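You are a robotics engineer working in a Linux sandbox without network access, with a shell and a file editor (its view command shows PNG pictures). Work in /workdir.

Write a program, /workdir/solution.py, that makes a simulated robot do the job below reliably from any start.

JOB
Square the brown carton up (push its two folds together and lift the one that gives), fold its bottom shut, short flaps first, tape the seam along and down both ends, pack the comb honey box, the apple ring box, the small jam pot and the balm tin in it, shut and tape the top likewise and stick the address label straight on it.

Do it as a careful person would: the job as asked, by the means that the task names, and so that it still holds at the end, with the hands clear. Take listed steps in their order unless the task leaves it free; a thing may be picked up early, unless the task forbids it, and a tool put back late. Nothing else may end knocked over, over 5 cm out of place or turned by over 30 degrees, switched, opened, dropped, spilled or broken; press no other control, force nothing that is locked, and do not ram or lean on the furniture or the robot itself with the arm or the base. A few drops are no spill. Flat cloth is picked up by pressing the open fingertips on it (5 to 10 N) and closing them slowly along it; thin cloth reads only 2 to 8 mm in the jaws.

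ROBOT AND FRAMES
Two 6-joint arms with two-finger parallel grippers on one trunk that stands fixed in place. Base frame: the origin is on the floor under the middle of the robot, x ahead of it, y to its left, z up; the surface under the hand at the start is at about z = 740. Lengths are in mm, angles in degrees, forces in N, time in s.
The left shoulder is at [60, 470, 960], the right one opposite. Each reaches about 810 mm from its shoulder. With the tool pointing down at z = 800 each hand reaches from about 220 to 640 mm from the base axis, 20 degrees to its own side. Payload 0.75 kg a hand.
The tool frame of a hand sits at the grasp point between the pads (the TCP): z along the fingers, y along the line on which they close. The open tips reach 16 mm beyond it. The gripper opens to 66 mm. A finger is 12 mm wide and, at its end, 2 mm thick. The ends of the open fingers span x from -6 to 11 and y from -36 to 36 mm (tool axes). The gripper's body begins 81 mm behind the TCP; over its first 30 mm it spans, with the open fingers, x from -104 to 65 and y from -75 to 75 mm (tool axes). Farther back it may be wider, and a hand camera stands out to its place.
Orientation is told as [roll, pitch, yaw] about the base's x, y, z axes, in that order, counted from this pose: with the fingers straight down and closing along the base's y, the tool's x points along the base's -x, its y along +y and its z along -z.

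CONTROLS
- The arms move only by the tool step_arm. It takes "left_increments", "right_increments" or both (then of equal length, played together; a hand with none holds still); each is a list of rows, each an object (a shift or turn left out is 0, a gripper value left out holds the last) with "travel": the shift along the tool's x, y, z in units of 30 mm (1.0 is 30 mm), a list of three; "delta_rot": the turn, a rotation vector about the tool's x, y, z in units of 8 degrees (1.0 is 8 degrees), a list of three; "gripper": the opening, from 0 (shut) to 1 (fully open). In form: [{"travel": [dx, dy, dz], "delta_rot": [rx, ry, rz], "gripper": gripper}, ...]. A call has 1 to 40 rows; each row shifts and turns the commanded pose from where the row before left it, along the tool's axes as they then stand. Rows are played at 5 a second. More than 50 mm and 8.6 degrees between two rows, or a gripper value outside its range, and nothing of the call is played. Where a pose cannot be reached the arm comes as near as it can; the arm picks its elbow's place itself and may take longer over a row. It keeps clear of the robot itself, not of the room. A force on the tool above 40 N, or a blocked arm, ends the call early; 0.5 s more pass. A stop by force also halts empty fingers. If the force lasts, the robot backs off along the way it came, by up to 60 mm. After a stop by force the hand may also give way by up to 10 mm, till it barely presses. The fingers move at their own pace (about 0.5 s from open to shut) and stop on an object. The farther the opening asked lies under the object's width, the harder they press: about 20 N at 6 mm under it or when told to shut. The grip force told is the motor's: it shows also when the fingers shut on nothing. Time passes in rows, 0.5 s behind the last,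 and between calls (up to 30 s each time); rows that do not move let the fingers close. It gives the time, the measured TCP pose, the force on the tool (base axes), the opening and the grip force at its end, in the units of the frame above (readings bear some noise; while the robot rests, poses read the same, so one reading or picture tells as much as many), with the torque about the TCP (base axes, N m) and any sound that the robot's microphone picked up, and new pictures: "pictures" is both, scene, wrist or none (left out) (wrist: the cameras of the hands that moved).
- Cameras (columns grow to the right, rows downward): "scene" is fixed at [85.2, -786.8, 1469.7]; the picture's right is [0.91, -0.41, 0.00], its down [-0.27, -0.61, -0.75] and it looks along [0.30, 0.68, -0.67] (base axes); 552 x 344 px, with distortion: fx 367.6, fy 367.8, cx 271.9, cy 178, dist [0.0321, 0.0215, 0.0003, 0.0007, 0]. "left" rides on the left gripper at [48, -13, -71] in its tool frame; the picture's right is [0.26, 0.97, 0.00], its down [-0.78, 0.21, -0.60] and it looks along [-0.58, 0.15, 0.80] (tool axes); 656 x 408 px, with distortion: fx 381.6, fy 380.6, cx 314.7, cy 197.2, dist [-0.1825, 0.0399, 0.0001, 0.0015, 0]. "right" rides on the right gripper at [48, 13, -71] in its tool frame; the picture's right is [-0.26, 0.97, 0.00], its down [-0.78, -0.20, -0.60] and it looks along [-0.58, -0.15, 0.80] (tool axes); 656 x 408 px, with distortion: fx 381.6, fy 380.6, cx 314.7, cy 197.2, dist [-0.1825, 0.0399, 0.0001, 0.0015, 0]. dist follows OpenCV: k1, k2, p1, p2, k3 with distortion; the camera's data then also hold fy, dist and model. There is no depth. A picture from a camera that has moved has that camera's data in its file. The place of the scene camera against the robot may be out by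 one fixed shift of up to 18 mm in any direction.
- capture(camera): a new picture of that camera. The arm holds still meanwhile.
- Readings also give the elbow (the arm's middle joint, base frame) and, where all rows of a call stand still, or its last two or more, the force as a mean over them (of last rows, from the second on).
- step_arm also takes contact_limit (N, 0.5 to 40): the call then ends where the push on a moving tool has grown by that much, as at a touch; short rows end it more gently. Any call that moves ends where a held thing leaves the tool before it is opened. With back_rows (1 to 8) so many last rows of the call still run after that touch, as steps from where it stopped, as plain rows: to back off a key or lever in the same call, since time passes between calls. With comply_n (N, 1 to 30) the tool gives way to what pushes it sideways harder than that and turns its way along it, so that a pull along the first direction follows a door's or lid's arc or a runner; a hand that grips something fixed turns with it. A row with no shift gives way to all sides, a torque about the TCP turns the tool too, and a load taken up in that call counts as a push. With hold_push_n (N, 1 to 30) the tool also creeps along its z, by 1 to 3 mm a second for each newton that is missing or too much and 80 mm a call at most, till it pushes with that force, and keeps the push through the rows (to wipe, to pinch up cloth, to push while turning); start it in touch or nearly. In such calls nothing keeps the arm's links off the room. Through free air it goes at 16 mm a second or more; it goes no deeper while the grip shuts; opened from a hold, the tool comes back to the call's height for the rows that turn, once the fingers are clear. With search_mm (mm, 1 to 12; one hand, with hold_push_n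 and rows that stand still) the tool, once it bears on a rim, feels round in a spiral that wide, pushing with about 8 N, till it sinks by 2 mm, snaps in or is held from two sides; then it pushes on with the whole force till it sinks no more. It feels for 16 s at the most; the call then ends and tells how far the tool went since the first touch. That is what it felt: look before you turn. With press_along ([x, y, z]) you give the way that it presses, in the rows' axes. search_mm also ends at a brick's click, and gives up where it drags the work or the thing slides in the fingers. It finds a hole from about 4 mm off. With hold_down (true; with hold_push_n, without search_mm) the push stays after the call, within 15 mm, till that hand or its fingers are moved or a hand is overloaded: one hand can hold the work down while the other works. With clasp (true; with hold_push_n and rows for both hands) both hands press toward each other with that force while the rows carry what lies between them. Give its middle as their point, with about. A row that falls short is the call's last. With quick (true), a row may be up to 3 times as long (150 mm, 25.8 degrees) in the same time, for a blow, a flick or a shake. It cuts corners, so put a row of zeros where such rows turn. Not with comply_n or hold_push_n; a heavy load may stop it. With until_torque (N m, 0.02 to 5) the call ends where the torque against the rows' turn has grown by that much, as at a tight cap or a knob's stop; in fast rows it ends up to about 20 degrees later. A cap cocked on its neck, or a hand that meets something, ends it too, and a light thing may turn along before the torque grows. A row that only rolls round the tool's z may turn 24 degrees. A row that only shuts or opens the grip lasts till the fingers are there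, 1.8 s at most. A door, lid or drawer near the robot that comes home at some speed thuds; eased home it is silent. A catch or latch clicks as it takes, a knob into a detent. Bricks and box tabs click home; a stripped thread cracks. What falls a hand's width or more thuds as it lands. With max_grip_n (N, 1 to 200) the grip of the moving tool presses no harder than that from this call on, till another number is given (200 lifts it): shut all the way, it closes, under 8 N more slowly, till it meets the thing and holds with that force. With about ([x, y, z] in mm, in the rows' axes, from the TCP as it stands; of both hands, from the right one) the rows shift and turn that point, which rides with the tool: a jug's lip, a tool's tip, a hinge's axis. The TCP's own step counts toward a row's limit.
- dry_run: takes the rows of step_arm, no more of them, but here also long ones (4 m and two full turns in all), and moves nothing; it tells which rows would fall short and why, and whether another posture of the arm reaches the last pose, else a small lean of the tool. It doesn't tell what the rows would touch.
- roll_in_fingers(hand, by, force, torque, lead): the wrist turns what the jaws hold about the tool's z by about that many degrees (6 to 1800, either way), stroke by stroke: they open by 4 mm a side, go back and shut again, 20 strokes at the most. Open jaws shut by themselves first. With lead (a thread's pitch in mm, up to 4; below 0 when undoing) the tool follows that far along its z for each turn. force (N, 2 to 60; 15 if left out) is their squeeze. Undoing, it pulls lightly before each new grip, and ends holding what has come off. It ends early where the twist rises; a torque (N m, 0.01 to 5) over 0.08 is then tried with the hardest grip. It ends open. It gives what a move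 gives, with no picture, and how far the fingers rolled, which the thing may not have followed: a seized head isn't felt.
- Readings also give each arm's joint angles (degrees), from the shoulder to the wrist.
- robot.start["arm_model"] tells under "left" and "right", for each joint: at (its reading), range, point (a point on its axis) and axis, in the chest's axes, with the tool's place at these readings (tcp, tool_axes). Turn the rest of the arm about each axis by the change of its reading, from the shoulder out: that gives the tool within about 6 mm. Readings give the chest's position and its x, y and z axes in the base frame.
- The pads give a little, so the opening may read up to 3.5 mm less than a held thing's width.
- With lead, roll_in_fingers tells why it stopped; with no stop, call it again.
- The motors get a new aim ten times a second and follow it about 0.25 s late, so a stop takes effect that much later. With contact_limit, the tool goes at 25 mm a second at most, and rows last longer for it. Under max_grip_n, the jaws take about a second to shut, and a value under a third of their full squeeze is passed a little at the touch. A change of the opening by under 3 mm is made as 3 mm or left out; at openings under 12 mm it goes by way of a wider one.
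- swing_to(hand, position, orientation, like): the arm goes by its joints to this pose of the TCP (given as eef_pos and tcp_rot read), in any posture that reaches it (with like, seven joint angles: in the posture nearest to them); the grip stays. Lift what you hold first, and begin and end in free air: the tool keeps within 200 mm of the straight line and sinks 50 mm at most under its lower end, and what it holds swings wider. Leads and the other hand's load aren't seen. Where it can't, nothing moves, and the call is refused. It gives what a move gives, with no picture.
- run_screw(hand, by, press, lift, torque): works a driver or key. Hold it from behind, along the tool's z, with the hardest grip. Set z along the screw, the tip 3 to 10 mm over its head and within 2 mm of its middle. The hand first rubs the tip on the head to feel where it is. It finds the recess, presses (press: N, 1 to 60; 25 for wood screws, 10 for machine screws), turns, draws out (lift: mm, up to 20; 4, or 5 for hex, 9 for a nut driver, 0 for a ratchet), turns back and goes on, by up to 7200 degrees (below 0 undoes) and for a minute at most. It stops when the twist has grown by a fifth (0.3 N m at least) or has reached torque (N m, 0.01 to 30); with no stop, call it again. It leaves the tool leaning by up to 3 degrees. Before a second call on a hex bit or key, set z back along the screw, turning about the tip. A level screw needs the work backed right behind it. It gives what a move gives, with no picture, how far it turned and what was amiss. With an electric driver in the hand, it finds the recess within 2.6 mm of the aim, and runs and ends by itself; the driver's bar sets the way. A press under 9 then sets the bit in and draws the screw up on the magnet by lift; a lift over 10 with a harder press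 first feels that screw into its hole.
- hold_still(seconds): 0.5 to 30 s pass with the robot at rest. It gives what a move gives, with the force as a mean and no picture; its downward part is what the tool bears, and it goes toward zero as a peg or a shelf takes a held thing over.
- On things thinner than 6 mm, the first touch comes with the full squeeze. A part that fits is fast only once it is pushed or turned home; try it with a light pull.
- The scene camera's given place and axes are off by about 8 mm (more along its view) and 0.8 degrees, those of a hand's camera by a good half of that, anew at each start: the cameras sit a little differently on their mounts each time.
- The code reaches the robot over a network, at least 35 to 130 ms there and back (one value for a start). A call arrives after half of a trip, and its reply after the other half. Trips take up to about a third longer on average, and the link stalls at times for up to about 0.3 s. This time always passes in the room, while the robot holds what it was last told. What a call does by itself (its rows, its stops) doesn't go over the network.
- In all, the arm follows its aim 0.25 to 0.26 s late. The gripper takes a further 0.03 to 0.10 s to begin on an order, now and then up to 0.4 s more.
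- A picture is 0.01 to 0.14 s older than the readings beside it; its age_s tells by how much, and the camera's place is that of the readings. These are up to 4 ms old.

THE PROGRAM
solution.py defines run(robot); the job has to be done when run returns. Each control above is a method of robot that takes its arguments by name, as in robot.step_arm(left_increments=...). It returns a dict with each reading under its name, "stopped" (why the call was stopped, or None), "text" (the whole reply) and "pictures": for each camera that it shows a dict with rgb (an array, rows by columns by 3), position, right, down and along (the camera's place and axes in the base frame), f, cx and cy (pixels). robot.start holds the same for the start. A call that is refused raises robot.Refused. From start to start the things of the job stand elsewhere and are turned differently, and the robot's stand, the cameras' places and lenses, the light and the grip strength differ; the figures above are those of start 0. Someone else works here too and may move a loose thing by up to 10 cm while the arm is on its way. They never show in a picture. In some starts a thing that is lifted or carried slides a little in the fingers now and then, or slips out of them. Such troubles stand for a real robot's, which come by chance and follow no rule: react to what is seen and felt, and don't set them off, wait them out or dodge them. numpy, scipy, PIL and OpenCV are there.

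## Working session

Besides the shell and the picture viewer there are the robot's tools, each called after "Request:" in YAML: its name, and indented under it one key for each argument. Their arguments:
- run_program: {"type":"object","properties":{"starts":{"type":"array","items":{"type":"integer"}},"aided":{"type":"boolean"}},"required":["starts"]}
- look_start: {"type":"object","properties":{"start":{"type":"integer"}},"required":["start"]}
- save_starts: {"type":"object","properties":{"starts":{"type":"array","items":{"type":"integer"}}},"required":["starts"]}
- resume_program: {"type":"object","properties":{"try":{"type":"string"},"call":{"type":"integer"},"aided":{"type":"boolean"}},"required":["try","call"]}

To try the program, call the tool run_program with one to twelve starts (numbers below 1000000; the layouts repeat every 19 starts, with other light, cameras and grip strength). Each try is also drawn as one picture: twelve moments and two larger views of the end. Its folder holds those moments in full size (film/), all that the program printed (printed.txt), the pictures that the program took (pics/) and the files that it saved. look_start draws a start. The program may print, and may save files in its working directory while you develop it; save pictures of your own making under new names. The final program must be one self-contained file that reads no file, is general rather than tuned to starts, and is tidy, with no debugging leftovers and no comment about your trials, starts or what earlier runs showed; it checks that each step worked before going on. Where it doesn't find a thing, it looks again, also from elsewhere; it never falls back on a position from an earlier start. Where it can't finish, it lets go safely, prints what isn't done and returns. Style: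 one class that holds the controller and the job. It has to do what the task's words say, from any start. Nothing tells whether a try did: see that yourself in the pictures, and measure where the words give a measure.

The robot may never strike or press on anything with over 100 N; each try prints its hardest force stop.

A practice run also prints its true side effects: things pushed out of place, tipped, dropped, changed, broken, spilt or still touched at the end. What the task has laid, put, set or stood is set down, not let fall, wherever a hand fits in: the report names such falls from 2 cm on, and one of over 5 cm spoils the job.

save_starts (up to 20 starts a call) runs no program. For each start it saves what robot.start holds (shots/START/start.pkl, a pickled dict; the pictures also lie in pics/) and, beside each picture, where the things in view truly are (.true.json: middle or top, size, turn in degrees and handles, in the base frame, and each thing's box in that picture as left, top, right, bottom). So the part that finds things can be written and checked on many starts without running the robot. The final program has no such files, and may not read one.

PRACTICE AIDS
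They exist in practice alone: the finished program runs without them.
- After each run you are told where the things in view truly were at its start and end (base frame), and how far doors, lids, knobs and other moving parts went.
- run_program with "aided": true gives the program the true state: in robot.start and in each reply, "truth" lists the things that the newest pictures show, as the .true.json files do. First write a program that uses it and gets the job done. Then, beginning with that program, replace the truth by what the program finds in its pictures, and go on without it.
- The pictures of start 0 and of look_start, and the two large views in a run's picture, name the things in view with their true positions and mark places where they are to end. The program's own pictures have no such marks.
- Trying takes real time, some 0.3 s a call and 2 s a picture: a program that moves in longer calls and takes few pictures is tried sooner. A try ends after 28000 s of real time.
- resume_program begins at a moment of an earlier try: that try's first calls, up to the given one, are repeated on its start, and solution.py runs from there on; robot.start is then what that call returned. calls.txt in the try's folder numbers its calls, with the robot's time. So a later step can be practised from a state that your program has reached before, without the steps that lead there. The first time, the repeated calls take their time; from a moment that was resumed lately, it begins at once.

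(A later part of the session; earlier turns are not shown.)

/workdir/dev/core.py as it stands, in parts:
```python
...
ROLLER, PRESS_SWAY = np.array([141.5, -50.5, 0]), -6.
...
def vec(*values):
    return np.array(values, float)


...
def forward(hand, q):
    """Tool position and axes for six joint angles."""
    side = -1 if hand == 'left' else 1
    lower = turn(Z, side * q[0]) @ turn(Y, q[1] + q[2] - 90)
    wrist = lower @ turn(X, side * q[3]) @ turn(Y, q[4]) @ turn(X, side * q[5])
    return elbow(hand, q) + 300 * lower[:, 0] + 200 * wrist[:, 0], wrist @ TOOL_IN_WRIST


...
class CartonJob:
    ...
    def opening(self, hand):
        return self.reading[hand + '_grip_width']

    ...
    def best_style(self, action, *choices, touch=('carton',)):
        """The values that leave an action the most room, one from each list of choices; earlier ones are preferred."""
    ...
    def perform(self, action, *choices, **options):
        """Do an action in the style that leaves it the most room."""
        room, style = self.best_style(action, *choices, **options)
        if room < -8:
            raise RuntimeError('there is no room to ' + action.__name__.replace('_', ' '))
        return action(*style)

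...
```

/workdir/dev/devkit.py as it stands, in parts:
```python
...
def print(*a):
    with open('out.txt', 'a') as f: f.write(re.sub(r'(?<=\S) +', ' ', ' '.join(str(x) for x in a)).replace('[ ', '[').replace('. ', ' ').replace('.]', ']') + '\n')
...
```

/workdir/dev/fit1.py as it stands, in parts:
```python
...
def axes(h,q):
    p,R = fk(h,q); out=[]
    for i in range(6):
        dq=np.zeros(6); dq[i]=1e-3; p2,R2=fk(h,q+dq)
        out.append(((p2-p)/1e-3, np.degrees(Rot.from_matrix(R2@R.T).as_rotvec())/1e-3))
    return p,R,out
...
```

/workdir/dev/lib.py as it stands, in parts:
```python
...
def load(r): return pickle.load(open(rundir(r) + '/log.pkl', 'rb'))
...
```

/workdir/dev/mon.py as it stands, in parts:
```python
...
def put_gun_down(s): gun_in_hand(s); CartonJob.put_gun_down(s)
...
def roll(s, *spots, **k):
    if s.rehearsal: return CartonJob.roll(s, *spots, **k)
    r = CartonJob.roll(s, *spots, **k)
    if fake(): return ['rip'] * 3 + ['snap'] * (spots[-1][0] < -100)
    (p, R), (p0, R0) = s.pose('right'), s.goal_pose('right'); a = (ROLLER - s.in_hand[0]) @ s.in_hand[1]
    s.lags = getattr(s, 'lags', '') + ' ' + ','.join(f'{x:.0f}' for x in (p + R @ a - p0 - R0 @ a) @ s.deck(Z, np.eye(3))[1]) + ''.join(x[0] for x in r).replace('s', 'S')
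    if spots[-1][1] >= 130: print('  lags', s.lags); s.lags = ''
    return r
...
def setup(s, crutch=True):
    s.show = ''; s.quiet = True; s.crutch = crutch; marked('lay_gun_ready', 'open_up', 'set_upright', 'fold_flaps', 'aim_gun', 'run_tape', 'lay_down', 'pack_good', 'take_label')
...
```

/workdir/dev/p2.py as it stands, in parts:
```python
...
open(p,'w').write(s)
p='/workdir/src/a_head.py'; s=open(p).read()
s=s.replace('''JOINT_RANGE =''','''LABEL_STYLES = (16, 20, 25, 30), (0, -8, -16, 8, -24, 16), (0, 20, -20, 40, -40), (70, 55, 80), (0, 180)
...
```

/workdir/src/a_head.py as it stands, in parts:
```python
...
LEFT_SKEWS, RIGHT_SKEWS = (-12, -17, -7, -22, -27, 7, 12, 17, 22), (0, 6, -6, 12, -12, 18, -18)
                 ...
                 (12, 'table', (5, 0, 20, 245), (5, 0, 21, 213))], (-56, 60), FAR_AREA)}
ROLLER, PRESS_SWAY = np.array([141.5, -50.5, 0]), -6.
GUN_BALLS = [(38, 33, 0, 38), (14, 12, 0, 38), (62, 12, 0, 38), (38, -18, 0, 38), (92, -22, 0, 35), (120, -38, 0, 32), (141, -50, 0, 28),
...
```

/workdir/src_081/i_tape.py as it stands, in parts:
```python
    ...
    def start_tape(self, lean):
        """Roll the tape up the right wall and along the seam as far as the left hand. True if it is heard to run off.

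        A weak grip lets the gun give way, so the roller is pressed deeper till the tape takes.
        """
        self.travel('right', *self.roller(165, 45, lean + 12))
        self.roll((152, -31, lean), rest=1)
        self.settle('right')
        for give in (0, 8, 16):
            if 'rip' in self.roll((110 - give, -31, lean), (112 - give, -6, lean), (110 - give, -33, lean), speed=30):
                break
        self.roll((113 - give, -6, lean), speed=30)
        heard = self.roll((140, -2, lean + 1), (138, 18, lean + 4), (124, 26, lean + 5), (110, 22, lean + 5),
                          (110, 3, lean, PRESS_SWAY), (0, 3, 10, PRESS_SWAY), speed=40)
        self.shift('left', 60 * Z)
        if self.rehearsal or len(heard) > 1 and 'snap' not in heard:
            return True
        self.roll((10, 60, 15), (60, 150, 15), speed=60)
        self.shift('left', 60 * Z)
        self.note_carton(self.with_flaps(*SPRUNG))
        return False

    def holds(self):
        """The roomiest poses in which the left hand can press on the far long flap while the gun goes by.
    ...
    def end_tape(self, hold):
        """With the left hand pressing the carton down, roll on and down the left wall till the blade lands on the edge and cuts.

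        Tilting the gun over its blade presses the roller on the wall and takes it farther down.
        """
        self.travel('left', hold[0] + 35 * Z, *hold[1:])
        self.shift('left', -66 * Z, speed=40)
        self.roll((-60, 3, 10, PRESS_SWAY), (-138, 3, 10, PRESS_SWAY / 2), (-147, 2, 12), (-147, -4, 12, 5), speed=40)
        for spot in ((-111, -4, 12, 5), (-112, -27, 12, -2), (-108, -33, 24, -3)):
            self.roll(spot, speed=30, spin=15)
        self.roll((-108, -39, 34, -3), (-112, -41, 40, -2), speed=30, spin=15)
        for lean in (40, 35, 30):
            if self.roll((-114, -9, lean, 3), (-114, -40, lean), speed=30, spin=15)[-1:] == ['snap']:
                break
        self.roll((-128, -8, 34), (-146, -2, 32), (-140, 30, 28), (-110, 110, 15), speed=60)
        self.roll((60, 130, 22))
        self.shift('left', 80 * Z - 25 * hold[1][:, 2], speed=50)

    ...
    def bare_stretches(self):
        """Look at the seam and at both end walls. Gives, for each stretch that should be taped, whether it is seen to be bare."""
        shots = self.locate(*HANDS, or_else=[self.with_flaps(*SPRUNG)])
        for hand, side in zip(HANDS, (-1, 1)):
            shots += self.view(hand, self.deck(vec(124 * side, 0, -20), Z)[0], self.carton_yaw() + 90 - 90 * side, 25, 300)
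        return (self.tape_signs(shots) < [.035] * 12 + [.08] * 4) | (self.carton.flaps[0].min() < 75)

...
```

Request:
run_program:
  starts: [149,145,154]
  aided: true

```text
start 149: the program ran to its end; ended at 1596 s after 562 calls; force stops 0; side effects: none; picture: runs/082_start149/film.png
truly, at the start (base frame, mm): brown carton middle [313.0, -171.0, 742.0], turned -65.0 degrees; comb honey box middle [233.0, 55.0, 755.0], turned -85.0 degrees; brown carton inside top [272.0, -190.0, 828.0], turned -65.0 degrees; apple ring box middle [361.0, 55.0, 758.0], turned -58.0 degrees; small jam pot middle [253.0, 255.0, 759.0], turned -74.0 degrees; balm tin middle [235.0, 157.0, 753.0], turned 151.0 degrees; address label middle [525.0, 159.0, 815.0], turned -89.0 degrees; brown carton left wall middle [298.0, -139.0, 749.0], turned to 2.0 degrees (shut 90.0, open 0.0); brown carton left top flap middle [379.0, -101.0, 749.0], turned to 0.0 degrees (shut 90.0, open 0.0); brown carton left bottom flap middle [216.0, -177.0, 749.0], turned to 0.0 degrees (shut 90.0, open 0.0); brown carton front top flap middle [398.0, -131.0, 742.0], turned to 0.0 degrees (shut 90.0, open 0.0); brown carton front bottom flap middle [228.0, -211.0, 742.0], turned to 0.0 degrees (shut 90.0, open 0.0); label feeder middle [551.0, 160.0, 777.0], turned -89.0 degrees; brown carton back wall middle [385.0, -324.0, 752.0], turned to 178.0 degrees (shut 90.0, open 0.0); brown carton back top flap middle [470.0, -284.0, 752.0], turned to 0.0 degrees (shut 90.0, open 0.0); brown carton back bottom flap middle [300.0, -364.0, 752.0], turned to 0.0 degrees (shut 90.0, open 0.0)
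truly, at the end (base frame, mm): brown carton middle [454.0, -166.0, 792.0], turned -68.0 degrees; address label middle [416.0, -179.0, 845.0], turned -158.0 degrees; brown carton right top flap middle [404.0, -273.0, 839.0], turned to 89.9 degrees (shut 90.0, open 0.0); brown carton back top flap middle [334.0, -218.0, 843.0], turned to 90.2 degrees (shut 90.0, open 0.0); brown carton front top flap middle [414.0, -183.0, 843.0], turned to 90.2 degrees (shut 90.0, open 0.0); brown carton right wall middle [420.0, -313.0, 792.0], turned to 89.2 degrees (shut 90.0, open 0.0); brown carton back wall middle [294.0, -234.0, 792.0], turned to 90.8 degrees (shut 90.0, open 0.0); brown carton left top flap middle [344.0, -127.0, 839.0], turned to 89.9 degrees (shut 90.0, open 0.0); label feeder middle [551.0, 160.0, 777.0], turned -89.0 degrees; leaflet middle [658.0, -254.0, 873.0], turned -92.0 degrees; brown carton left wall middle [327.0, -88.0, 792.0], turned to 89.2 degrees (shut 90.0, open 0.0)
truly, parts that move: brown carton left wall turns from 90 (shut) to 0 (open) degrees: 2 at the start, 2 to 135 on the way, 89.2 at the end; brown carton left top flap turns from 90 (shut) to 0 (open) degrees: 0 at the start, -0.1 to 91.2 on the way, 89.9 at the end; brown carton left bottom flap turns from 90 (shut) to 0 (open) degrees: 0 at the start, 0 to 98.1 on the way, 89.7 at the end; brown carton front top flap turns from 90 (shut) to 0 (open) degrees: 0 at the start, -2.6 to 90.3 on the way, 90.2 at the end; brown carton front bottom flap turns from 90 (shut) to 0 (open) degrees: 0 at the start, -0.1 to 90.3 on the way, 90 at the end; brown carton back wall turns from 90 (shut) to 0 (open) degrees: 178 at the start, 45 to 178 on the way, 90.8 at the end; brown carton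 back top flap turns from 90 (shut) to 0 (open) degrees: 0 at the start, -6.7 to 90.3 on the way, 90.2 at the end; brown carton back bottom flap turns from 90 (shut) to 0 (open) degrees: 0 at the start, -2.3 to 90.3 on the way, 90 at the end

start 145: the program ran to its end; ended at 1282 s after 448 calls; force stops 0; side effects: none; picture: runs/082_start145/film.png
truly, at the start (base frame, mm): brown carton middle [303.0, -156.0, 742.0], turned -94.0 degrees; comb honey box middle [311.0, 61.0, 755.0], turned -167.0 degrees; brown carton inside top [259.0, -153.0, 828.0], turned -94.0 degrees; apple ring box middle [408.0, 187.0, 758.0], turned 83.0 degrees; small jam pot middle [246.0, 231.0, 759.0], turned -7.0 degrees; balm tin middle [557.0, 188.0, 753.0], turned 94.0 degrees; address label middle [563.0, 55.0, 815.0], turned -92.0 degrees; brown carton left top flap middle [396.0, -128.0, 749.0], turned to 0.0 degrees (shut 90.0, open 0.0); brown carton front top flap middle [397.0, -163.0, 742.0], turned to 0.0 degrees (shut 90.0, open 0.0); brown carton left wall middle [306.0, -121.0, 749.0], turned to 2.0 degrees (shut 90.0, open 0.0); brown carton back top flap middle [385.0, -333.0, 752.0], turned to 0.0 degrees (shut 90.0, open 0.0); brown carton back wall middle [291.0, -326.0, 752.0], turned to 178.0 degrees (shut 90.0, open 0.0); brown carton left bottom flap middle [216.0, -115.0, 749.0], turned to 0.0 degrees (shut 90.0, open 0.0); brown carton back bottom flap middle [198.0, -319.0, 752.0], turned to 0.0 degrees (shut 90.0, open 0.0); leaflet middle [688.0, -284.0, 873.0], turned -105.0 degrees; red tape gun middle [360.0, -529.0, 769.0], turned 10.0 degrees
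truly, at the end (base frame, mm): brown carton middle [448.0, -170.0, 792.0], turned -68.0 degrees; address label middle [411.0, -185.0, 845.0], turned -158.0 degrees; brown carton right top flap middle [397.0, -275.0, 839.0], turned to 89.9 degrees (shut 90.0, open 0.0); brown carton back top flap middle [327.0, -218.0, 843.0], turned to 90.1 degrees (shut 90.0, open 0.0); brown carton front top flap middle [408.0, -186.0, 843.0], turned to 90.2 degrees (shut 90.0, open 0.0); brown carton right wall middle [413.0, -315.0, 792.0], turned to 90.0 degrees (shut 90.0, open 0.0); brown carton left top flap middle [339.0, -129.0, 839.0], turned to 89.9 degrees (shut 90.0, open 0.0); brown carton back wall middle [287.0, -234.0, 792.0], turned to 90.0 degrees (shut 90.0, open 0.0); red tape gun middle [364.0, -530.0, 769.0], turned 10.0 degrees; brown carton left wall middle [323.0, -89.0, 792.0], turned to 90.0 degrees (shut 90.0, open 0.0); leaflet middle [688.0, -284.0, 873.0], turned -105.0 degrees; label feeder middle [589.0, 54.0, 777.0], turned -92.0 degrees
truly, parts that move: brown carton left top flap turns from 90 (shut) to 0 (open) degrees: 0 at the start, 0 to 90.9 on the way, 89.9 at the end; brown carton front top flap turns from 90 (shut) to 0 (open) degrees: 0 at the start, -4.1 to 90.3 on the way, 90.2 at the end; brown carton left wall turns from 90 (shut) to 0 (open) degrees: 2 at the start, 2 to 135 on the way, 90 at the end; brown carton back top flap turns from 90 (shut) to 0 (open) degrees: 0 at the start, -0.5 to 90.3 on the way, 90.1 at the end; brown carton back wall turns from 90 (shut) to 0 (open) degrees: 178 at the start, 45 to 178 on the way, 90 at the end; brown carton left bottom flap turns from 90 (shut) to 0 (open) degrees: 0 at the start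, -0.1 to 96.2 on the way, 89.7 at the end; brown carton back bottom flap turns from 90 (shut) to 0 (open) degrees: 0 at the start, -2.2 to 90.2 on the way, 90 at the end; brown carton front bottom flap turns from 90 (shut) to 0 (open) degrees: 0 at the start, 0 to 90.3 on the way, 90.1 at the end

start 154: the program ran to its end; ended at 1321 s after 485 calls; force stops 0; side effects: none; picture: runs/082_start154/film.png
truly, at the start (base frame, mm): brown carton middle [347.0, -190.0, 742.0], turned -105.0 degrees; comb honey box middle [372.0, 44.0, 755.0], turned -25.0 degrees; brown carton inside top [304.0, -179.0, 828.0], turned -105.0 degrees; apple ring box middle [443.0, 258.0, 758.0], turned 139.0 degrees; small jam pot middle [284.0, 171.0, 759.0], turned -126.0 degrees; balm tin middle [526.0, -35.0, 753.0], turned -96.0 degrees; address label middle [503.0, 100.0, 815.0], turned -90.0 degrees; brown carton left wall middle [356.0, -157.0, 749.0], turned to 2.0 degrees (shut 90.0, open 0.0); brown carton left top flap middle [443.0, -179.0, 749.0], turned to 0.0 degrees (shut 90.0, open 0.0); brown carton front top flap middle [438.0, -214.0, 742.0], turned to 0.0 degrees (shut 90.0, open 0.0); brown carton left bottom flap middle [269.0, -134.0, 749.0], turned to 0.0 degrees (shut 90.0, open 0.0); brown carton front bottom flap middle [256.0, -167.0, 742.0], turned to 0.0 degrees (shut 90.0, open 0.0); brown carton back wall middle [304.0, -355.0, 752.0], turned to 178.0 degrees (shut 90.0, open 0.0); brown carton back top flap middle [395.0, -379.0, 752.0], turned to 0.0 degrees (shut 90.0, open 0.0); label feeder middle [529.0, 100.0, 777.0], turned -90.0 degrees; brown carton back bottom flap middle [214.0, -331.0, 752.0], turned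 to 0.0 degrees (shut 90.0, open 0.0)
truly, at the end (base frame, mm): brown carton middle [441.0, -174.0, 792.0], turned -69.0 degrees; address label middle [404.0, -188.0, 845.0], turned -159.0 degrees; brown carton right top flap middle [388.0, -281.0, 839.0], turned to 90.0 degrees (shut 90.0, open 0.0); brown carton back top flap middle [321.0, -225.0, 843.0], turned to 90.2 degrees (shut 90.0, open 0.0); brown carton front top flap middle [401.0, -190.0, 843.0], turned to 90.2 degrees (shut 90.0, open 0.0); brown carton right wall middle [404.0, -321.0, 792.0], turned to 88.3 degrees (shut 90.0, open 0.0); brown carton back wall middle [281.0, -241.0, 792.0], turned to 91.7 degrees (shut 90.0, open 0.0); brown carton left top flap middle [333.0, -134.0, 839.0], turned to 90.0 degrees (shut 90.0, open 0.0); label feeder middle [529.0, 100.0, 777.0], turned -90.0 degrees; brown carton left wall middle [317.0, -94.0, 792.0], turned to 88.3 degrees (shut 90.0, open 0.0); red tape gun middle [378.0, -595.0, 769.0], turned 0.0 degrees; leaflet middle [690.0, -326.0, 873.0], turned -94.0 degrees
truly, parts that move: brown carton left wall turns from 90 (shut) to 0 (open) degrees: 2 at the start, 2 to 135 on the way, 88.3 at the end; brown carton left top flap turns from 90 (shut) to 0 (open) degrees: 0 at the start, 0 to 91.9 on the way, 90 at the end; brown carton front top flap turns from 90 (shut) to 0 (open) degrees: 0 at the start, -3.2 to 90.3 on the way, 90.2 at the end; brown carton left bottom flap turns from 90 (shut) to 0 (open) degrees: 0 at the start, 0 to 100.8 on the way, 89.7 at the end; brown carton front bottom flap turns from 90 (shut) to 0 (open) degrees: 0 at the start, -1.5 to 90.3 on the way, 90 at the end; brown carton back wall turns from 90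 (shut) to 0 (open) degrees: 178 at the start, 45 to 178 on the way, 91.7 at the end; brown carton back top flap turns from 90 (shut) to 0 (open) degrees: 0 at the start, -1 to 90.3 on the way, 90.2 at the end; brown carton back bottom flap turns from 90 (shut) to 0 (open) degrees: 0 at the start, -3.2 to 90.3 on the way, 90 at the end
```

```bash
cd /workdir/runs; for d in 082_start*; do echo "== $d"; grep "^  tape\|trail\|LOST\|STOP\|FAIL\|label\|clasp\|aim\|lags\|gun in" $d/out.txt | cut -c1-420; done
```

```text
== 082_start145
  gun in hand [2 1 -2] [-92 -16 2] g 21.8 
  #131 aim [-0 0 9] [-1 -1 -0] seen [57 11 100] true [58 11 99] [52 90 51 90]
== aim_gun #131 404s cpu77
  lags -2,2,1 13,1,6r 9,-2,0 4,7,12rrr -1,1,0rrr -9,-1,1 -9,6,17rS -11,9,21 -11,10,21rSrS -15,8,14rS -3,-0,-2 -4,-1,-1
  trail 7,-7,13l11rrr -148,-5,-5l12rrr -136,-8,-5l7 -136,-7,-12l6rS -135,-8,-17l18 -135,-9,-26l35rSrS -135,-10,-28l38rS
  gun in hand [2 -1 -3] [-92 -16 -4] g 22.0 
  tape 28 29 30 30 31 31 31 31 31 31 31 32 29 29 22 21
  clasp True 9 11 298
  clasp True 21 18 274
  clasp True 34 26 266
  clasp True 18 12 266
  clasp True 20 9 266
  clasp True 12 5 342
  gun in hand [1 1 -2] [-92 -15 2] g 21.8 
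  #371 aim [1 1 9] [-0 -1 0] seen [61 12 101] true [62 13 101] [53 90 50 90]
== aim_gun2 #371 1036s cpu105
  lags -2,3,2 12,2,4rr 8,-0,-1 1,9,12rrr -4,0,2rr -11,-1,0 -9,8,15S -12,11,19rS -11,9,18rS -9,7,16 -10,9,17 -11,9,17 -3,-1,-0 -4,-0,1
  trail 6,-3,13l12rrr -156,-8,-2l11rr -134,-8,-5l8 -136,-9,-13l8S -136,-10,-17l19rS -134,-12,-27l37rS -135,-13,-27l37 -133,-14,-24l33 -135,-13,-24l28
  gun in hand [1 -1 -3] [-92 -16 -5] g 22.0 
  tape 29 30 30 31 31 31 31 32 32 32 31 34 25 25 22 18
== take_label #430 1213s cpu114
  label [0.9 0 ] true [0 -53 46] 0.31453350639830546 0
== label_carton #444 1272s cpu115
== 082_start149
  gun in hand [6 -4 1] [-88 -23 1] g 21.7 
  #125 aim [0 -0 -5] [0 1 -0] seen [59 -7 103] true [66 -4 99] [52 90 52 90]
== aim_gun #125 373s cpu64
  lags 1,1,2 14,2,7r 9,-1,-1 6,6,14rr 6,10,20rrr -0,9,22 1,20,45 3,19,33r 9,6,16 8,7,20 9,9,18S -3,4,1 -3,2,-0
  trail 41,-4,14l19rr -108,4,14l20rrr -107,3,13l11 -108,1,14l10 -65,-7,14l36r -60,-40,18l59 -75,-58,18l56 -95,-94,19l46S
  gun in hand [-11 7 33] [-92 -10 -14] g 20.8 
  tape 30 31 31 31 31 32 32 31 31 31 31 31 1 0 21 23
  gun in hand [4 -4 -2] [-89 -22 -1] g 21.7 
  #176 aim [3 1 -4] [1 -1 0] seen [57 -1 103] true [65 -0 98] [90 90 90 90]
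== aim_gun2 #176 526s cpu73
  lags -1,5,3 15,3,7rrr 10,0,1 6,8,14rr 2,12,21rrr -6,10,21 -3,22,45 -1,22,48r 7,6,15 5,7,19S -3,2,-0 -3,3,0
  trail 41,-4,14l18rr -118,2,13l18rrr -116,2,13l9 -114,1,14l8 -99,-8,13l25r -69,-64,18l58 -113,-105,18l48S
  gun in hand [-7 6 24] [-92 -10 -13] g 21.8 
  tape 23 31 31 32 31 32 32 32 31 31 31 31 -0 1 24 25
  gun in hand [5 -4 1] [-88 -24 1] g 21.7 
  #228 aim [3 1 -6] [1 0 0] seen [57 -3 107] true [67 -0 101] [90 90 90 90]
== aim_gun3 #228 680s cpu81
  lags -1,3,3 13,2,5 14,3,8rr 10,-1,0 9,10,16rr 6,11,22rrr 1,12,24 5,23,47 8,16,30r 12,7,21 12,8,22 10,8,20 4,10,17S -2,3,0 -3,3,3
  trail 52,-3,14l21rr -101,6,14l21rrr -98,4,13l12 -100,4,14l10 -48,-12,14l40r -52,-21,16l58 -58,-33,17l57 -59,-52,17l53 -125,-109,17l30S
  gun in hand [-15 7 39] [-91 -10 -16] g 19.5 
  tape 31 31 31 31 32 31 32 32 31 31 31 31 0 0 24 25
  clasp True 9 10 299
  clasp True 13 12 275
  clasp True 33 27 261
  clasp True 11 10 261
  clasp True 26 14 261
  clasp True 12 6 343
  gun in hand [4 -4 1] [-89 -24 1] g 21.7 
  #496 aim [2 -1 -5] [1 0 -0] seen [61 -4 103] true [69 -1 99] [54 90 52 90]
== aim_gun4 #496 1376s cpu111
  lags 1,5,2 13,4,5r 9,2,-2 5,11,14rrr -2,4,2rrr -10,2,-1 -9,16,19rS -13,15,24rS -15,16,23rSrS -15,15,21rS 3,-1,-5 -1,3,-1
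  trail 14,-4,13l12rrr -150,-6,-5l11rrr -135,-4,-9l6 -136,-1,-12l6rS -134,-2,-16l17rS -133,-6,-25l35rSrS -135,-7,-26l35rS
  gun in hand [5 3 7] [-89 -10 5] g 21.8 
  tape 30 31 31 32 32 32 32 32 32 31 32 32 30 29 21 20
  #537 find label feeder 0.67 [528 155 1] err [5 -1 0]
== take_label #543 1524s cpu117
  label [0.9 0 ] true [-4 -53 47] -0.43507392799361355 0
== label_carton #558 1585s cpu118
== 082_start154
  gun in hand [6 -0 -1] [-88 -19 2] g 21.6 
  #147 aim [-1 1 2] [-0 -0 -1] seen [58 1 100] true [59 4 98] [53 90 52 90]
== aim_gun #147 416s cpu69
  lags -2,2,2 18,2,7rr 12,-1,-1r 5,7,14rrr -3,-1,-0rrr -16,-2,-0 -13,7,19S -15,12,22rS -14,9,20rSrS -14,8,16rS -6,-0,-2 -6,-1,-1
  trail 9,5,14l12rrr -148,7,-7l12rrr -134,5,-8l8 -135,3,-11l6S -134,3,-16l18rS -136,1,-26l36rSrS -135,-1,-27l38rS
  gun in hand [2 0 1] [-92 -16 -0] g 21.6 
  tape 30 30 31 32 31 31 32 31 31 31 31 31 30 30 23 23
  clasp True 10 10 299
  clasp True 22 17 275
  clasp True 32 26 266
  clasp True 19 12 266
  clasp True 20 10 266
  clasp True 11 5 343
  #330 LOST balm tin
  gun in hand [6 -0 -1] [-87 -19 1] g 21.6 
  #407 aim [-2 1 2] [-1 -0 -1] seen [62 3 99] true [63 6 99] [54 90 51 90]
== aim_gun2 #407 1082s cpu99
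  lags -1,3,2 16,2,4rr 12,-1,-1r 1,10,12rrr -5,2,3rrr -16,-1,1r -13,10,16S -17,12,20rS -17,11,19rSrS -14,10,18rS -2,0,-2 -4,1,-0
  trail 5,5,14l11rrr -147,11,-2l12rrr -136,4,-4l7r -135,5,-11l7S -135,3,-16l18rS -135,2,-26l35rSrS -134,-1,-26l36rS
  gun in hand [4 -0 -2] [-90 -15 1] g 22.0 
  tape 30 30 31 32 32 32 32 32 31 32 31 36 27 26 20 18
  #458 find label feeder 0.69 [486 85 -87] err [-19 -20 -88]
== take_label #466 1252s cpu109
  label [0.9 0 ] true [-3 -53 47] -0.02495666183486378 0
== label_carton #481 1311s cpu110
```

```bash
cd /workdir/dev; cat > t101.py <<'EOF'
from lib import *
def dump(run, mark, count=34):
    D = pickle.load(open(f'/workdir/runs/{run}/log.pkl', 'rb')); S = pickle.loads(D['marks'][mark]); n = S['_n']; c = S['carton']
    T = np.column_stack([c.axes[:, 0], c.axes[:, 2], Z]); o = c.middle + 51 * Z
    print(run, mark, n, 'carton', c.middle.round(), round(np.degrees(np.arctan2(c.axes[1, 0], c.axes[0, 0]))), 'offset', S['offset']['right'].round(1))
    for x in D['log']:
        if n <= x['n'] <= n + count and 'right_ft_force' in x['rep']:
            r = x['rep']; q = vec(*r['right_joint angles'])[[0, 1, 3, 4, 5, 6]]; p, R = forward('right', q + S['offset']['right']); g = S['in_hand']
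            roller = p + R @ ((ROLLER - g[0]) @ g[1]); tr = {t['name']: t for t in r.get('truth') or []}
            print(x['n'], ((roller - o) @ T).round(), 'g', r['right_grip_width'], r['right_grasp_force'], 'F', (vec(*r['right_ft_force']) @ T).round(), 'M', (vec(*r['right_moment']) @ T).round(2), 'FL', (vec(*r['left_ft_force']) @ T).round(), q.round().astype(int), r.get('heard') and len(r['heard']))
dump('082_start149', 'aim_gun', 26); dump('082_start149', 'aim_gun4', 26); dump('082_start145', 'aim_gun', 26)
EOF
python3 t101.py
```

```text
082_start149 aim_gun 125 carton [ 363. -200.  876.] -65 offset [-1.9 -0.2  0.1  4.7  1.   2.7]
126 [ 59.  -7. 102.] g 21.7 25.7 F [-0. -1. -2.] M [-0.1  0.1 -0.2] FL [-10.  -0.   1.] [  51  -18   94  -38   58 -160] None
127 [ 59.  -7. 102.] g 21.7 26.1 F [-0. -2. -3.] M [-0.1  0.1 -0.2] FL [2. 0. 3.] [  51  -18   94  -38   58 -160] None
128 [ 59.  -7. 101.] g 21.7 26.0 F [-1. -2. -3.] M [-0.1  0.1 -0.1] FL [ 2.  0. 16.] [  51  -18   94  -38   58 -160] None
129 [164.   2.  46.] g 21.7 26.0 F [-3.  8. -1.] M [-0.2  0.2 -0.2] FL [ 2.  1. 18.] [  43  -22  112  -49   44 -161] None
130 [153.   1. -29.] g 21.6 25.7 F [-2.  5. -1.] M [-0.2  0.  -0.1] FL [ 2.  0. 18.] [  31  -22  123  -35   26 -165] None
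131 [150.   1. -31.] g 21.6 25.9 F [-1.  5. -0.] M [-0.2  0.1 -0.1] FL [ 2.  1. 18.] [  31  -22  124  -34   26 -166] None
132 [124.   2. -26.] g 21.9 25.9 F [ 4. -1.  3.] M [-0.2 -0.7 -0.3] FL [ 1.  2. 17.] [  41  -21  122  -48   32 -150] 3
133 [122.  -1.  -7.] g 22.0 25.8 F [  3.   2. -10.] M [ 0.2 -0.1  0.2] FL [ 1.  0. 18.] [  40  -22  118  -42   35 -157] None
134 [ 6.  0. 17.] g 23.2 25.8 F [ 6. -5. -0.] M [ 0.  -0.2  0.1] FL [-1.  0. 17.] [  58  -18  111  -50   46 -138] 8
135 [ 6.  1. 17.] g 23.2 26.3 F [ 5. -4. -0.] M [ 0.1 -0.2  0.2] FL [ 5.  1. -2.] [  58  -18  111  -50   46 -138] None
136 [ 4.  1. 18.] g 23.2 26.0 F [ 3. -2.  1.] M [ 0.1 -0.1  0.1] FL [-14.  -4.   0.] [  58  -18  111  -50   46 -137] 3
137 [ 3.  1. 17.] g 23.2 25.9 F [ 4. -2.  1.] M [ 0.1 -0.1  0.1] FL [-1.  3. 20.] [  58  -18  111  -50   46 -137] None
138 [-141.   15.   16.] g 23.0 25.9 F [-0. -2.  9.] M [-0.2 -0.5 -0.2] FL [-9. -1. 20.] [  78    3   89  -60   62 -123] 13
139 [-111.   14.   18.] g 21.8 26.1 F [-8.  5. 10.] M [ 0.  -0.  -0.2] FL [-9. -0. 18.] [  74   -2   96  -59   58 -123] None
140 [-110.   19.   18.] g 21.7 26.0 F [-4.  6. 23.] M [-0.2 -0.1 -0.1] FL [-9. -1. 18.] [  75   -4   99  -63   56 -119] None
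141 [-105.   16.    0.] g 24.8 26.6 F [-0.  1. 14.] M [ 0.2 -0.8  0.3] FL [-9. -1. 19.] [  81    7   92  -68   66 -124] 3
142 [-103.    4.  -25.] g 25.9 25.5 F [ 9. -3.  2.] M [-0.2 -0.6  0.2] FL [-9. -0. 19.] [  86   22   80  -71   79 -132] None
143 [-106.    7.  -20.] g 24.3 25.8 F [-3.  2.  8.] M [-0.4 -0.9 -0.2] FL [-7. -1. 19.] [  87   23   78  -71   79 -133] None
144 [-105.    9.  -22.] g 22.8 25.9 F [-1.  2.  8.] M [-0.6 -0.8 -0.1] FL [-9. -0. 19.] [  85   18   83  -70   75 -130] 4
145 [-114.    4.  111.] g 20.8 25.9 F [-3.  2. -8.] M [ 0.2  0.  -0.1] FL [-8. -1. 19.] [  76    4   69  -52   75 -142] None
146 [ 57.   2. 130.] g 20.8 26.1 F [-7.  8.  3.] M [ 0.1  0.1 -0.2] FL [-8. -0. 18.] [  58  -13   86  -46   66 -159] None
147 [ 57.   2. 130.] g 20.8 25.6 F [-5.  5. -0.] M [ 0.1  0.1 -0.1] FL [-0. -1. -6.] [  58  -13   86  -46   66 -160] None
148 [ 57.   2. 130.] g 20.8 25.9 F [-5.  5. -1.] M [ 0.1  0.1 -0.2] FL [ 1. -2. -5.] [  58  -13   86  -46   66 -160] None
149 [ 58.   2. 130.] g 20.8 26.0 F [-4.  5. -2.] M [ 0.2  0.1 -0.1] FL [9. 4. 4.] [  58  -13   86  -46   66 -160] None
150 [501.  69. -58.] g 20.6 25.4 F [ 2. -0. -0.] M [-0.2  0.1  0.1] FL [5. 3. 2.] [ -34   13  125   56   30 -102] None
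151 [ 500.   68. -125.] g 20.7 25.5 F [ 0. -0.  1.] M [-0.2  0.   0.2] FL [5. 2. 1.] [ -34   24  126   76   26 -125] None
082_start149 aim_gun4 496 carton [ 369. -201.  793.] -67 offset [-1.9 -0.2  0.1  4.7  1.   2.7]
497 [ 61.  -4. 103.] g 21.7 25.9 F [-3.  6. -2.] M [-0.1  0.1 -0.1] FL [3. 1. 3.] [  51  -18  110  -47   47 -145] None
498 [ 61.  -4. 104.] g 21.7 26.4 F [-3.  6. -3.] M [-0.1  0.2 -0.1] FL [3. 0. 4.] [  51  -18  110  -47   46 -145] None
499 [ 61.  -4. 103.] g 21.7 25.6 F [-3.  6. -3.] M [-0.1  0.2 -0.1] FL [-4. -1. 16.] [  51  -18  110  -47   46 -145] None
500 [165.   3.  46.] g 21.7 25.9 F [-2. -0.  1.] M [-0.1  0.2 -0.2] FL [-4. -1. 16.] [  42  -18  125  -65   35 -139] None
501 [153.   5. -29.] g 21.7 26.9 F [-2. -0. -1.] M [-0.   0.  -0.1] FL [-3. -1. 16.] [  31  -15  134  -75   15 -122] None
502 [154.   1. -31.] g 21.7 26.3 F [ 0.  8. -3.] M [0.  0.3 0.1] FL [-3.  0. 15.] [  31  -15  134  -73   15 -123] None
503 [152.   0. -32.] g 21.7 26.1 F [ 0.  6. -5.] M [0.1 0.2 0.2] FL [-2. -1. 15.] [  32  -15  134  -73   15 -123] None
504 [123.   4. -28.] g 22.0 26.1 F [3. 0. 2.] M [-0.1 -0.7 -0.4] FL [-2.  1. 15.] [  41  -13  133  -79   24 -115] 3
505 [122.   2.  -8.] g 22.1 25.8 F [  1.   2. -10.] M [ 0.1 -0.2  0.2] FL [-3. -1. 15.] [  40  -15  130  -66   24 -128] None
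506 [ 5.  5. 17.] g 21.9 26.1 F [ 6. -4.  4.] M [ 0.2 -0.1  0.2] FL [-1. -1. 15.] [  57  -13  123  -66   36 -115] 13
507 [ 5.  6. 18.] g 21.9 25.8 F [ 5. -4.  4.] M [ 0.1 -0.1  0.2] FL [-1.  0. -5.] [  57  -13  122  -66   36 -115] None
508 [ 3.  6. 17.] g 21.9 25.5 F [ 3. -2.  3.] M [ 0.1 -0.1  0.2] FL [-2. -0.  3.] [  57  -12  122  -66   37 -115] None
509 [ 2.  5. 17.] g 21.8 26.0 F [ 4. -2.  4.] M [ 0.1 -0.1  0.1] FL [-20.  -5.  22.] [  57  -12  122  -66   37 -115] None
510 [-149.    9.   -2.] g 21.7 25.8 F [ 6. -5. -4.] M [-0.1  0.1 -0.2] FL [-12.  -3.  23.] [  76   10   99  -65   54 -106] 13
511 [-121.    7.   -5.] g 22.1 26.1 F [-12.   7.  -4.] M [-0.1  0.6 -0.3] FL [-10.  -3.  21.] [  73    5  106  -66   50 -105] None
512 [-121.   15.   -9.] g 22.2 25.8 F [-8.  4. 14.] M [ 0.2  0.2 -0.1] FL [-8. -3. 20.] [  74    5  108  -71   49 -100] 9
513 [-121.   12.   -9.] g 22.2 25.8 F [ 1. -1. 11.] M [-0.2  0.6  0.3] FL [-12.  -2.  21.] [  80   13   99  -72   60 -106] 9
514 [-127.   14.  -18.] g 22.0 26.2 F [-2. -2. 11.] M [-0.   0.4  0.2] FL [-8. -3. 20.] [  86   29   84  -75   74 -116] 20
515 [-128.   15.  -19.] g 21.9 25.8 F [-11.   3.  14.] M [ 0.2  0.1 -0.2] FL [-8. -2. 20.] [  86   30   83  -74   74 -116] 9
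516 [-107.   -1.  105.] g 21.8 25.9 F [-5.  2. -6.] M [ 0.   0.  -0.2] FL [-9. -1. 21.] [  75    3   88  -56   66 -128] None
517 [ 59.   3. 129.] g 21.8 25.8 F [-6.  8.  0.] M [-0.   0.  -0.2] FL [-9. -2. 22.] [  57  -14  103  -53   55 -146] None
518 [ 59.   3. 129.] g 21.8 26.4 F [-7.  7. -1.] M [-0.   0.  -0.2] FL [12.  4. -5.] [  57  -14  103  -53   55 -146] None
519 [ 59.   3. 129.] g 21.8 25.2 F [-6.  6. -2.] M [-0.   0.1 -0.2] FL [11.  4. -4.] [  57  -14  103  -53   55 -146] None
520 [ 60.   2. 129.] g 21.8 26.0 F [-4.  5. -3.] M [-0.   0.1 -0.2] FL [8. 3. 2.] [  57  -14  103  -53   55 -146] None
521 [496.  82.  20.] g 21.7 25.5 F [ 0.  0. -0.] M [-0.3  0.1  0.2] FL [6. 2. 2.] [ -34   14  123   55   30 -101] None
522 [497.  80. -43.] g 21.7 26.1 F [ 0.  1. -2.] M [-0.3 -0.1 -0. ] FL [5. 3. 2.] [ -34   25  125   76   26 -125] None
082_start145 aim_gun 131 carton [ 373. -198.  876.] -70 offset [ 1.2  0.3 -0.3 -3.6 -0.8  1.8]
132 [ 58.  11. 100.] g 21.8 21.3 F [-3.  7. -1.] M [-0.2  0.2 -0. ] FL [0. 1. 4.] [  50  -16   93  -34   63 -153] None
133 [ 57.  10. 100.] g 21.8 21.0 F [-2.  6. -1.] M [-0.2  0.2 -0.1] FL [2. 2. 4.] [  50  -16   93  -34   63 -153] None
134 [ 58.  11. 101.] g 21.8 21.2 F [-3.  5. -2.] M [-0.1  0.2 -0. ] FL [ 3.  1. 17.] [  50  -16   93  -35   63 -153] None
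135 [164.   0.  45.] g 21.8 20.7 F [-5.  7.  0.] M [-0.2  0.3 -0.2] FL [ 3.  0. 18.] [  43  -22  111  -43   53 -156] None
136 [150.   2. -30.] g 21.8 21.2 F [-3.  9. -0.] M [-0.2  0.1 -0.1] FL [ 2.  1. 19.] [  31  -24  124  -32   34 -156] None
137 [150.   1. -31.] g 21.8 20.8 F [-1.  9.  0.] M [-0.2  0.2 -0.2] FL [ 3.  0. 19.] [  31  -24  124  -32   34 -156] None
138 [123.   1. -27.] g 22.6 21.1 F [ 4. -1.  3.] M [-0.3 -0.6 -0.3] FL [ 0.  0. 18.] [  40  -22  122  -42   40 -144] 3
139 [122.  -1.  -6.] g 22.6 21.5 F [  1.   2. -10.] M [ 0.2 -0.3  0.1] FL [-0. -0. 18.] [  40  -23  118  -37   44 -150] None
140 [ 4.  2. 15.] g 21.9 21.1 F [ 6. -4.  0.] M [-0.  -0.   0.1] FL [ 1.  1. 18.] [  56  -17  110  -43   52 -132] 13
141 [ 4.  2. 15.] g 21.9 20.9 F [ 5. -3.  1.] M [ 0.1 -0.   0.1] FL [-1.  0. -5.] [  56  -17  110  -43   52 -132] None
142 [ 2.  2. 15.] g 21.9 21.1 F [ 3. -2.  2.] M [ 0.1 -0.1  0.1] FL [ 1. -0.  4.] [  56  -17  110  -43   52 -132] None
143 [ 1.  2. 16.] g 21.9 21.0 F [ 3. -2.  1.] M [ 0.  -0.   0.1] FL [-14.  -3.  22.] [  56  -17  110  -43   52 -132] None
144 [-148.    5.   -4.] g 21.8 21.3 F [ 2. -3. -3.] M [-0.1  0.  -0.2] FL [-10.  -1.  22.] [  74    7   86  -48   68 -121] 13
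145 [-120.    5.   -3.] g 22.6 20.7 F [-12.   6.  -1.] M [ 0.   0.4 -0.2] FL [-8. -2. 21.] [  71    2   92  -48   64 -120] None
146 [-121.    4.  -10.] g 22.6 21.0 F [-9.  5.  8.] M [-0.1  0.4 -0.1] FL [-8. -1. 21.] [  72    0   97  -51   62 -116] 9
147 [-119.    7.  -12.] g 22.7 20.9 F [ 2. -2.  9.] M [-0.   0.7  0.4] FL [-7. -1. 21.] [  77   10   87  -56   72 -121] None
148 [-124.    8.  -20.] g 22.4 20.8 F [ 0. -1.  8.] M [0.2 0.4 0.3] FL [-6. -1. 21.] [  83   26   72  -61   84 -130] 20
149 [-129.    8.  -27.] g 22.0 20.9 F [-14.   2.  14.] M [0.2 0.1 0.1] FL [-4.  0. 20.] [  83   27   71  -61   84 -130] 9
150 [-113.   -0.  108.] g 22.0 20.7 F [-0. -0. -9.] M [0.2 0.2 0.1] FL [-7. -1. 22.] [  73    6   66  -44   82 -140] None
151 [ 57.  -1. 130.] g 22.0 20.6 F [-6.  6.  4.] M [-0.1  0.1 -0.2] FL [-7. -1. 22.] [  56  -12   84  -40   73 -156] None
152 [ 57.  -1. 129.] g 22.0 21.4 F [-6.  5.  3.] M [-0.1  0.1 -0.2] FL [ 7.  4. -3.] [  56  -12   84  -39   73 -156] None
153 [ 57.  -1. 129.] g 22.0 20.8 F [-5.  5.  1.] M [-0.1  0.1 -0.2] FL [ 8.  3. -4.] [  56  -12   84  -39   73 -156] None
154 [ 58.  -1. 129.] g 22.0 21.3 F [-5.  5. -1.] M [-0.   0.1 -0.1] FL [9. 4. 3.] [  56  -13   84  -39   73 -156] None
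155 [450.   5. -76.] g 21.8 21.5 F [1. 0. 0.] M [-0.2  0.1  0.2] FL [6. 3. 1.] [ -53    3  139   64   40 -119] None
156 [ 448.    5. -143.] g 21.8 21.1 F [-1.  0. -1.] M [-0.1  0.1  0.2] FL [5. 3. 1.] [ -53   17  141   84   35 -143] None
157 [ 448.    4. -146.] g 21.8 21.3 F [ 5. -1. -8.] M [-0.1  0.   0.2] FL [5. 2. 1.] [ -53   17  141   84   34 -144] None
```

```bash
cd /workdir/runs; grep "^  trail" 07[39]_start*/out.txt 080_start*/out.txt 070_start*/out.txt | awk '{print substr($1,1,12), $3, $4}' | column -c 200; cd ../dev; cat > t102.py <<'EOF'
from lib import *
import os
for d in sorted(glob.glob('/workdir/runs/0[78]*_start*')):
    if not os.path.exists(d + '/log.pkl'): continue
    D = pickle.load(open(d + '/log.pkl', 'rb')); o = d[-12:]
    for m in [k for k in D['marks'] if k.startswith('aim_gun')]:
        S = pickle.loads(D['marks'][m]); n = S['_n']; c = S['carton']; g = S['in_hand']
        if g is None: continue
        T = np.column_stack([c.axes[:, 0], c.axes[:, 2], Z]); og = c.middle + 51 * Z; G = []
        for x in D['log']:
            if n < x['n'] <= n + 20 and 'right_ft_force' in x['rep']:
                r = x['rep']; q = vec(*r['right_joint angles'])[[0, 1, 3, 4, 5, 6]]; p, R = forward('right', q + S['offset']['right'])
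                a = (p + R @ ((ROLLER - g[0]) @ g[1]) - og) @ T; G.append((a, r['right_grip_width'], r['right_grasp_force']))
        k = next((i for i, (a, _, _) in enumerate(G) if abs(a[0]) < 20 and a[2] < 30), None)
        if k: o += f' | {G[0][2]:.0f}N {G[k][1] - G[0][1]:+.1f}'
    if '|' in o: print(o)
EOF
python3 t102.py | column -c 200
```

```text
bash: column: command not found
bash: column: command not found
Exception ignored on flushing sys.stdout:
BrokenPipeError: [Errno 32] Broken pipe
```

```bash
cd /workdir/runs; grep "^  trail" 07[39]_start*/out.txt 080_start*/out.txt 070_start*/out.txt | awk '{print substr($1,1,12), $3, $4}' | paste - - - ; cd ../dev; python3 t102.py | paste - - -
```

```text
080_start136 12,0,14l13rrr -151,-5,-7l12rrr	080_start136 13,4,14l14rrr -149,-1,-7l12rrr	080_start138 8,5,15l11rrr -146,9,-4l12rrr
080_start138 7,7,14l12rrr -146,11,-3l13rrr	080_start139 10,6,14l12rrr -147,7,-6l12rrr	080_start139 12,2,14l13rrr -142,0,-3l13rrr
080_start141 10,-8,13l11rrr -147,-7,-6l12rrr	080_start141 5,-5,13l11rrr -148,-8,-4l12rrr	080_start144 7,2,13l12rrr -149,1,-3l12rrr
080_start144 9,3,14l12rrr -153,-4,-3l12rr	080_start42/ 14,5,14l12rrr -148,-3,-7l12rrr	080_start42/ 7,-9,13l11rrr -148,-8,-3l11rrr
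080_start74/ 11,1,14l12rrr -146,3,-5l12rrr	080_start74/ 12,3,14l13rrr -148,-1,-4l12rrr	
/070_start42 | 22N +0.0 | 21N +0.5	/070_start52 | 22N +0.2 | 23N +0.5 | 23N +0.5 | 22N +0.5	/070_start59 | 30N +0.0
/070_start60 | 30N +0.1 | 30N +0.1	/070_start68 | 33N +0.2 | 33N +0.2	/070_start69 | 21N +0.4 | 21N +0.5
/070_start71 | 33N +0.0 | 33N +0.0	/070_start72 | 21N +0.4 | 21N +0.2	/070_start73 | 33N +0.0 | 33N +0.0
/070_start74 | 25N +1.1 | 25N +0.2 | 25N +0.0 | 25N +0.2 | 25N +2.7 | 25N +0.2	/071_start59 | 29N +0.0	073_start114 | 32N +0.0 | 32N +0.2
073_start119 | 27N +0.0 | 27N +0.1 | 27N +0.1	073_start120 | 33N +0.0	073_start122 | 33N +0.0 | 33N +0.0
073_start123 | 23N +0.2	073_start124 | 33N +0.2	073_start132 | 33N +0.0
/073_start42 | 21N +0.2 | 21N +0.2 | 21N +0.2	/073_start52 | 24N +0.0	/073_start74 | 25N +0.5 | 25N +0.9 | 25N +0.7
/074_start42 | 21N +0.2	/076_start42 | 21N +0.3	077_start119 | 27N +0.1
077_start122 | 34N +0.0	077_start124 | 33N +0.2	077_start132 | 33N +0.0
/077_start42 | 21N +1.7 | 21N +0.0	/077_start52 | 23N +1.1	/077_start74 | 25N +0.0
079_start133 | 26N +1.8 | 26N +1.8 | 26N +1.5 | 26N +0.0	079_start136 | 33N +0.0 | 33N +0.0 | 33N +0.0 | 33N +0.0	079_start137 | 33N +0.1 | 34N +0.2
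079_start138 | 33N +0.2 | 33N +0.2	079_start139 | 29N +0.1 | 29N +0.1	079_start141 | 22N +0.3 | 23N +2.4 | 23N +2.2 | 24N +0.0
079_start142 | 33N +0.4 | 33N +0.4	079_start143 | 24N +0.3 | 24N +0.3	079_start144 | 26N +0.2 | 25N +0.2 | 25N +0.2
080_start136 | 34N +0.0 | 33N +0.0	080_start138 | 33N +0.2 | 33N +0.2	080_start139 | 29N +0.0 | 29N +0.0
080_start141 | 23N +0.0 | 23N +0.0	080_start144 | 25N +0.2 | 25N +0.2	/080_start42 | 21N +0.0 | 21N +0.0
/080_start74 | 25N +0.0 | 26N +0.2	082_start145 | 21N +0.1 | 21N +0.1	082_start149 | 26N +1.5 | 26N +1.9 | 26N +1.8 | 26N +0.2
082_start154 | 33N +0.0 | 33N +0.4		
```

```bash
cd /workdir/dev; cp -r ../src ../src_082; python3 - <<'EOF'
p='/workdir/src/i_tape.py'; s=open(p).read()
s=s.replace("(110, 3, lean, PRESS_SWAY), (0, 3, 10, PRESS_SWAY), speed=40)","(110, 16, lean - 4), (104, 3, lean - 6, PRESS_SWAY), (0, 3, ROLLING_LEAN, PRESS_SWAY), speed=40)")
s=s.replace("self.roll((-60, 3, 10, PRESS_SWAY), (-138, 3, 10, PRESS_SWAY / 2), (-147, 2, 12)","self.roll((-60, 3, ROLLING_LEAN, PRESS_SWAY), (-138, 3, ROLLING_LEAN + 2, PRESS_SWAY / 2), (-147, 2, 12)")
open(p,'w').write(s)
p='/workdir/src/a_head.py'; s=open(p).read()
s=s.replace("ROLLER, PRESS_SWAY = np.array([141.5, -50.5, 0]), -6.","ROLLER, PRESS_SWAY, ROLLING_LEAN = np.array([141.5, -50.5, 0]), -6., 3.")
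open(p,'w').write(s)
EOF
cat > e54.py <<'EOF'
def exp(s):
    setup(s, False); g = s.opening('right')
    print('  styles', s.best_style(s.start_tape, (12, 16, 8, 4)))
    s.perform(s.hold_seam, LEFT_SKEWS)
    r = s.perform(s.start_tape, (12, 16, 8, 4)); print('  started', r, round(s.opening('right') - g, 1))
    print('  styles', s.best_style(s.end_tape, s.holds())[0])
    s.perform(s.end_tape, s.holds()); s.put_gun_down(); s.bare_stretches()
EOF
./try.sh mon.py,e54.py 082_start149 aim_gun; cat mk.py
```

```text
/workdir/runs/082_start149 call 125
  styles (np.float64(8.496534997451079), [16])
  started True -19.2
  styles 14.44610954890274
  tape 100 100 100 100 100 100 100 100 100 100 100 100 100 100 100 100
import sys, pickle, base64, glob
core = ''.join(open(f).read() for f in sorted(glob.glob('/workdir/src/*.py')))
open('/workdir/dev/core.py', 'w').write(core)
if len(sys.argv) == 1: sys.exit()
if sys.argv[1] == 'final':
    open('/workdir/solution.py', 'w').write(core); sys.exit()
src = core + open('/workdir/dev/devkit.py').read() + '\n' + ''.join(open(f).read() for f in sys.argv[1].split(','))
states = {}
for r, name in zip(sys.argv[2::2], sys.argv[3::2]):
    d = sorted(glob.glob(f'/workdir/runs/{r}'))[0]; m = pickle.load(open(d + '/log.pkl', 'rb'))['marks'][name]
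    print(d, 'call', pickle.loads(m)['_n']); states[int(d.split('start')[-1].split('_')[0])] = base64.b64encode(m).decode()
if states: src += '\nSTATE = %r.get(startno())\n' % states
compile(src, 's', 'exec')
open('/workdir/solution.py', 'w').write(src)
```

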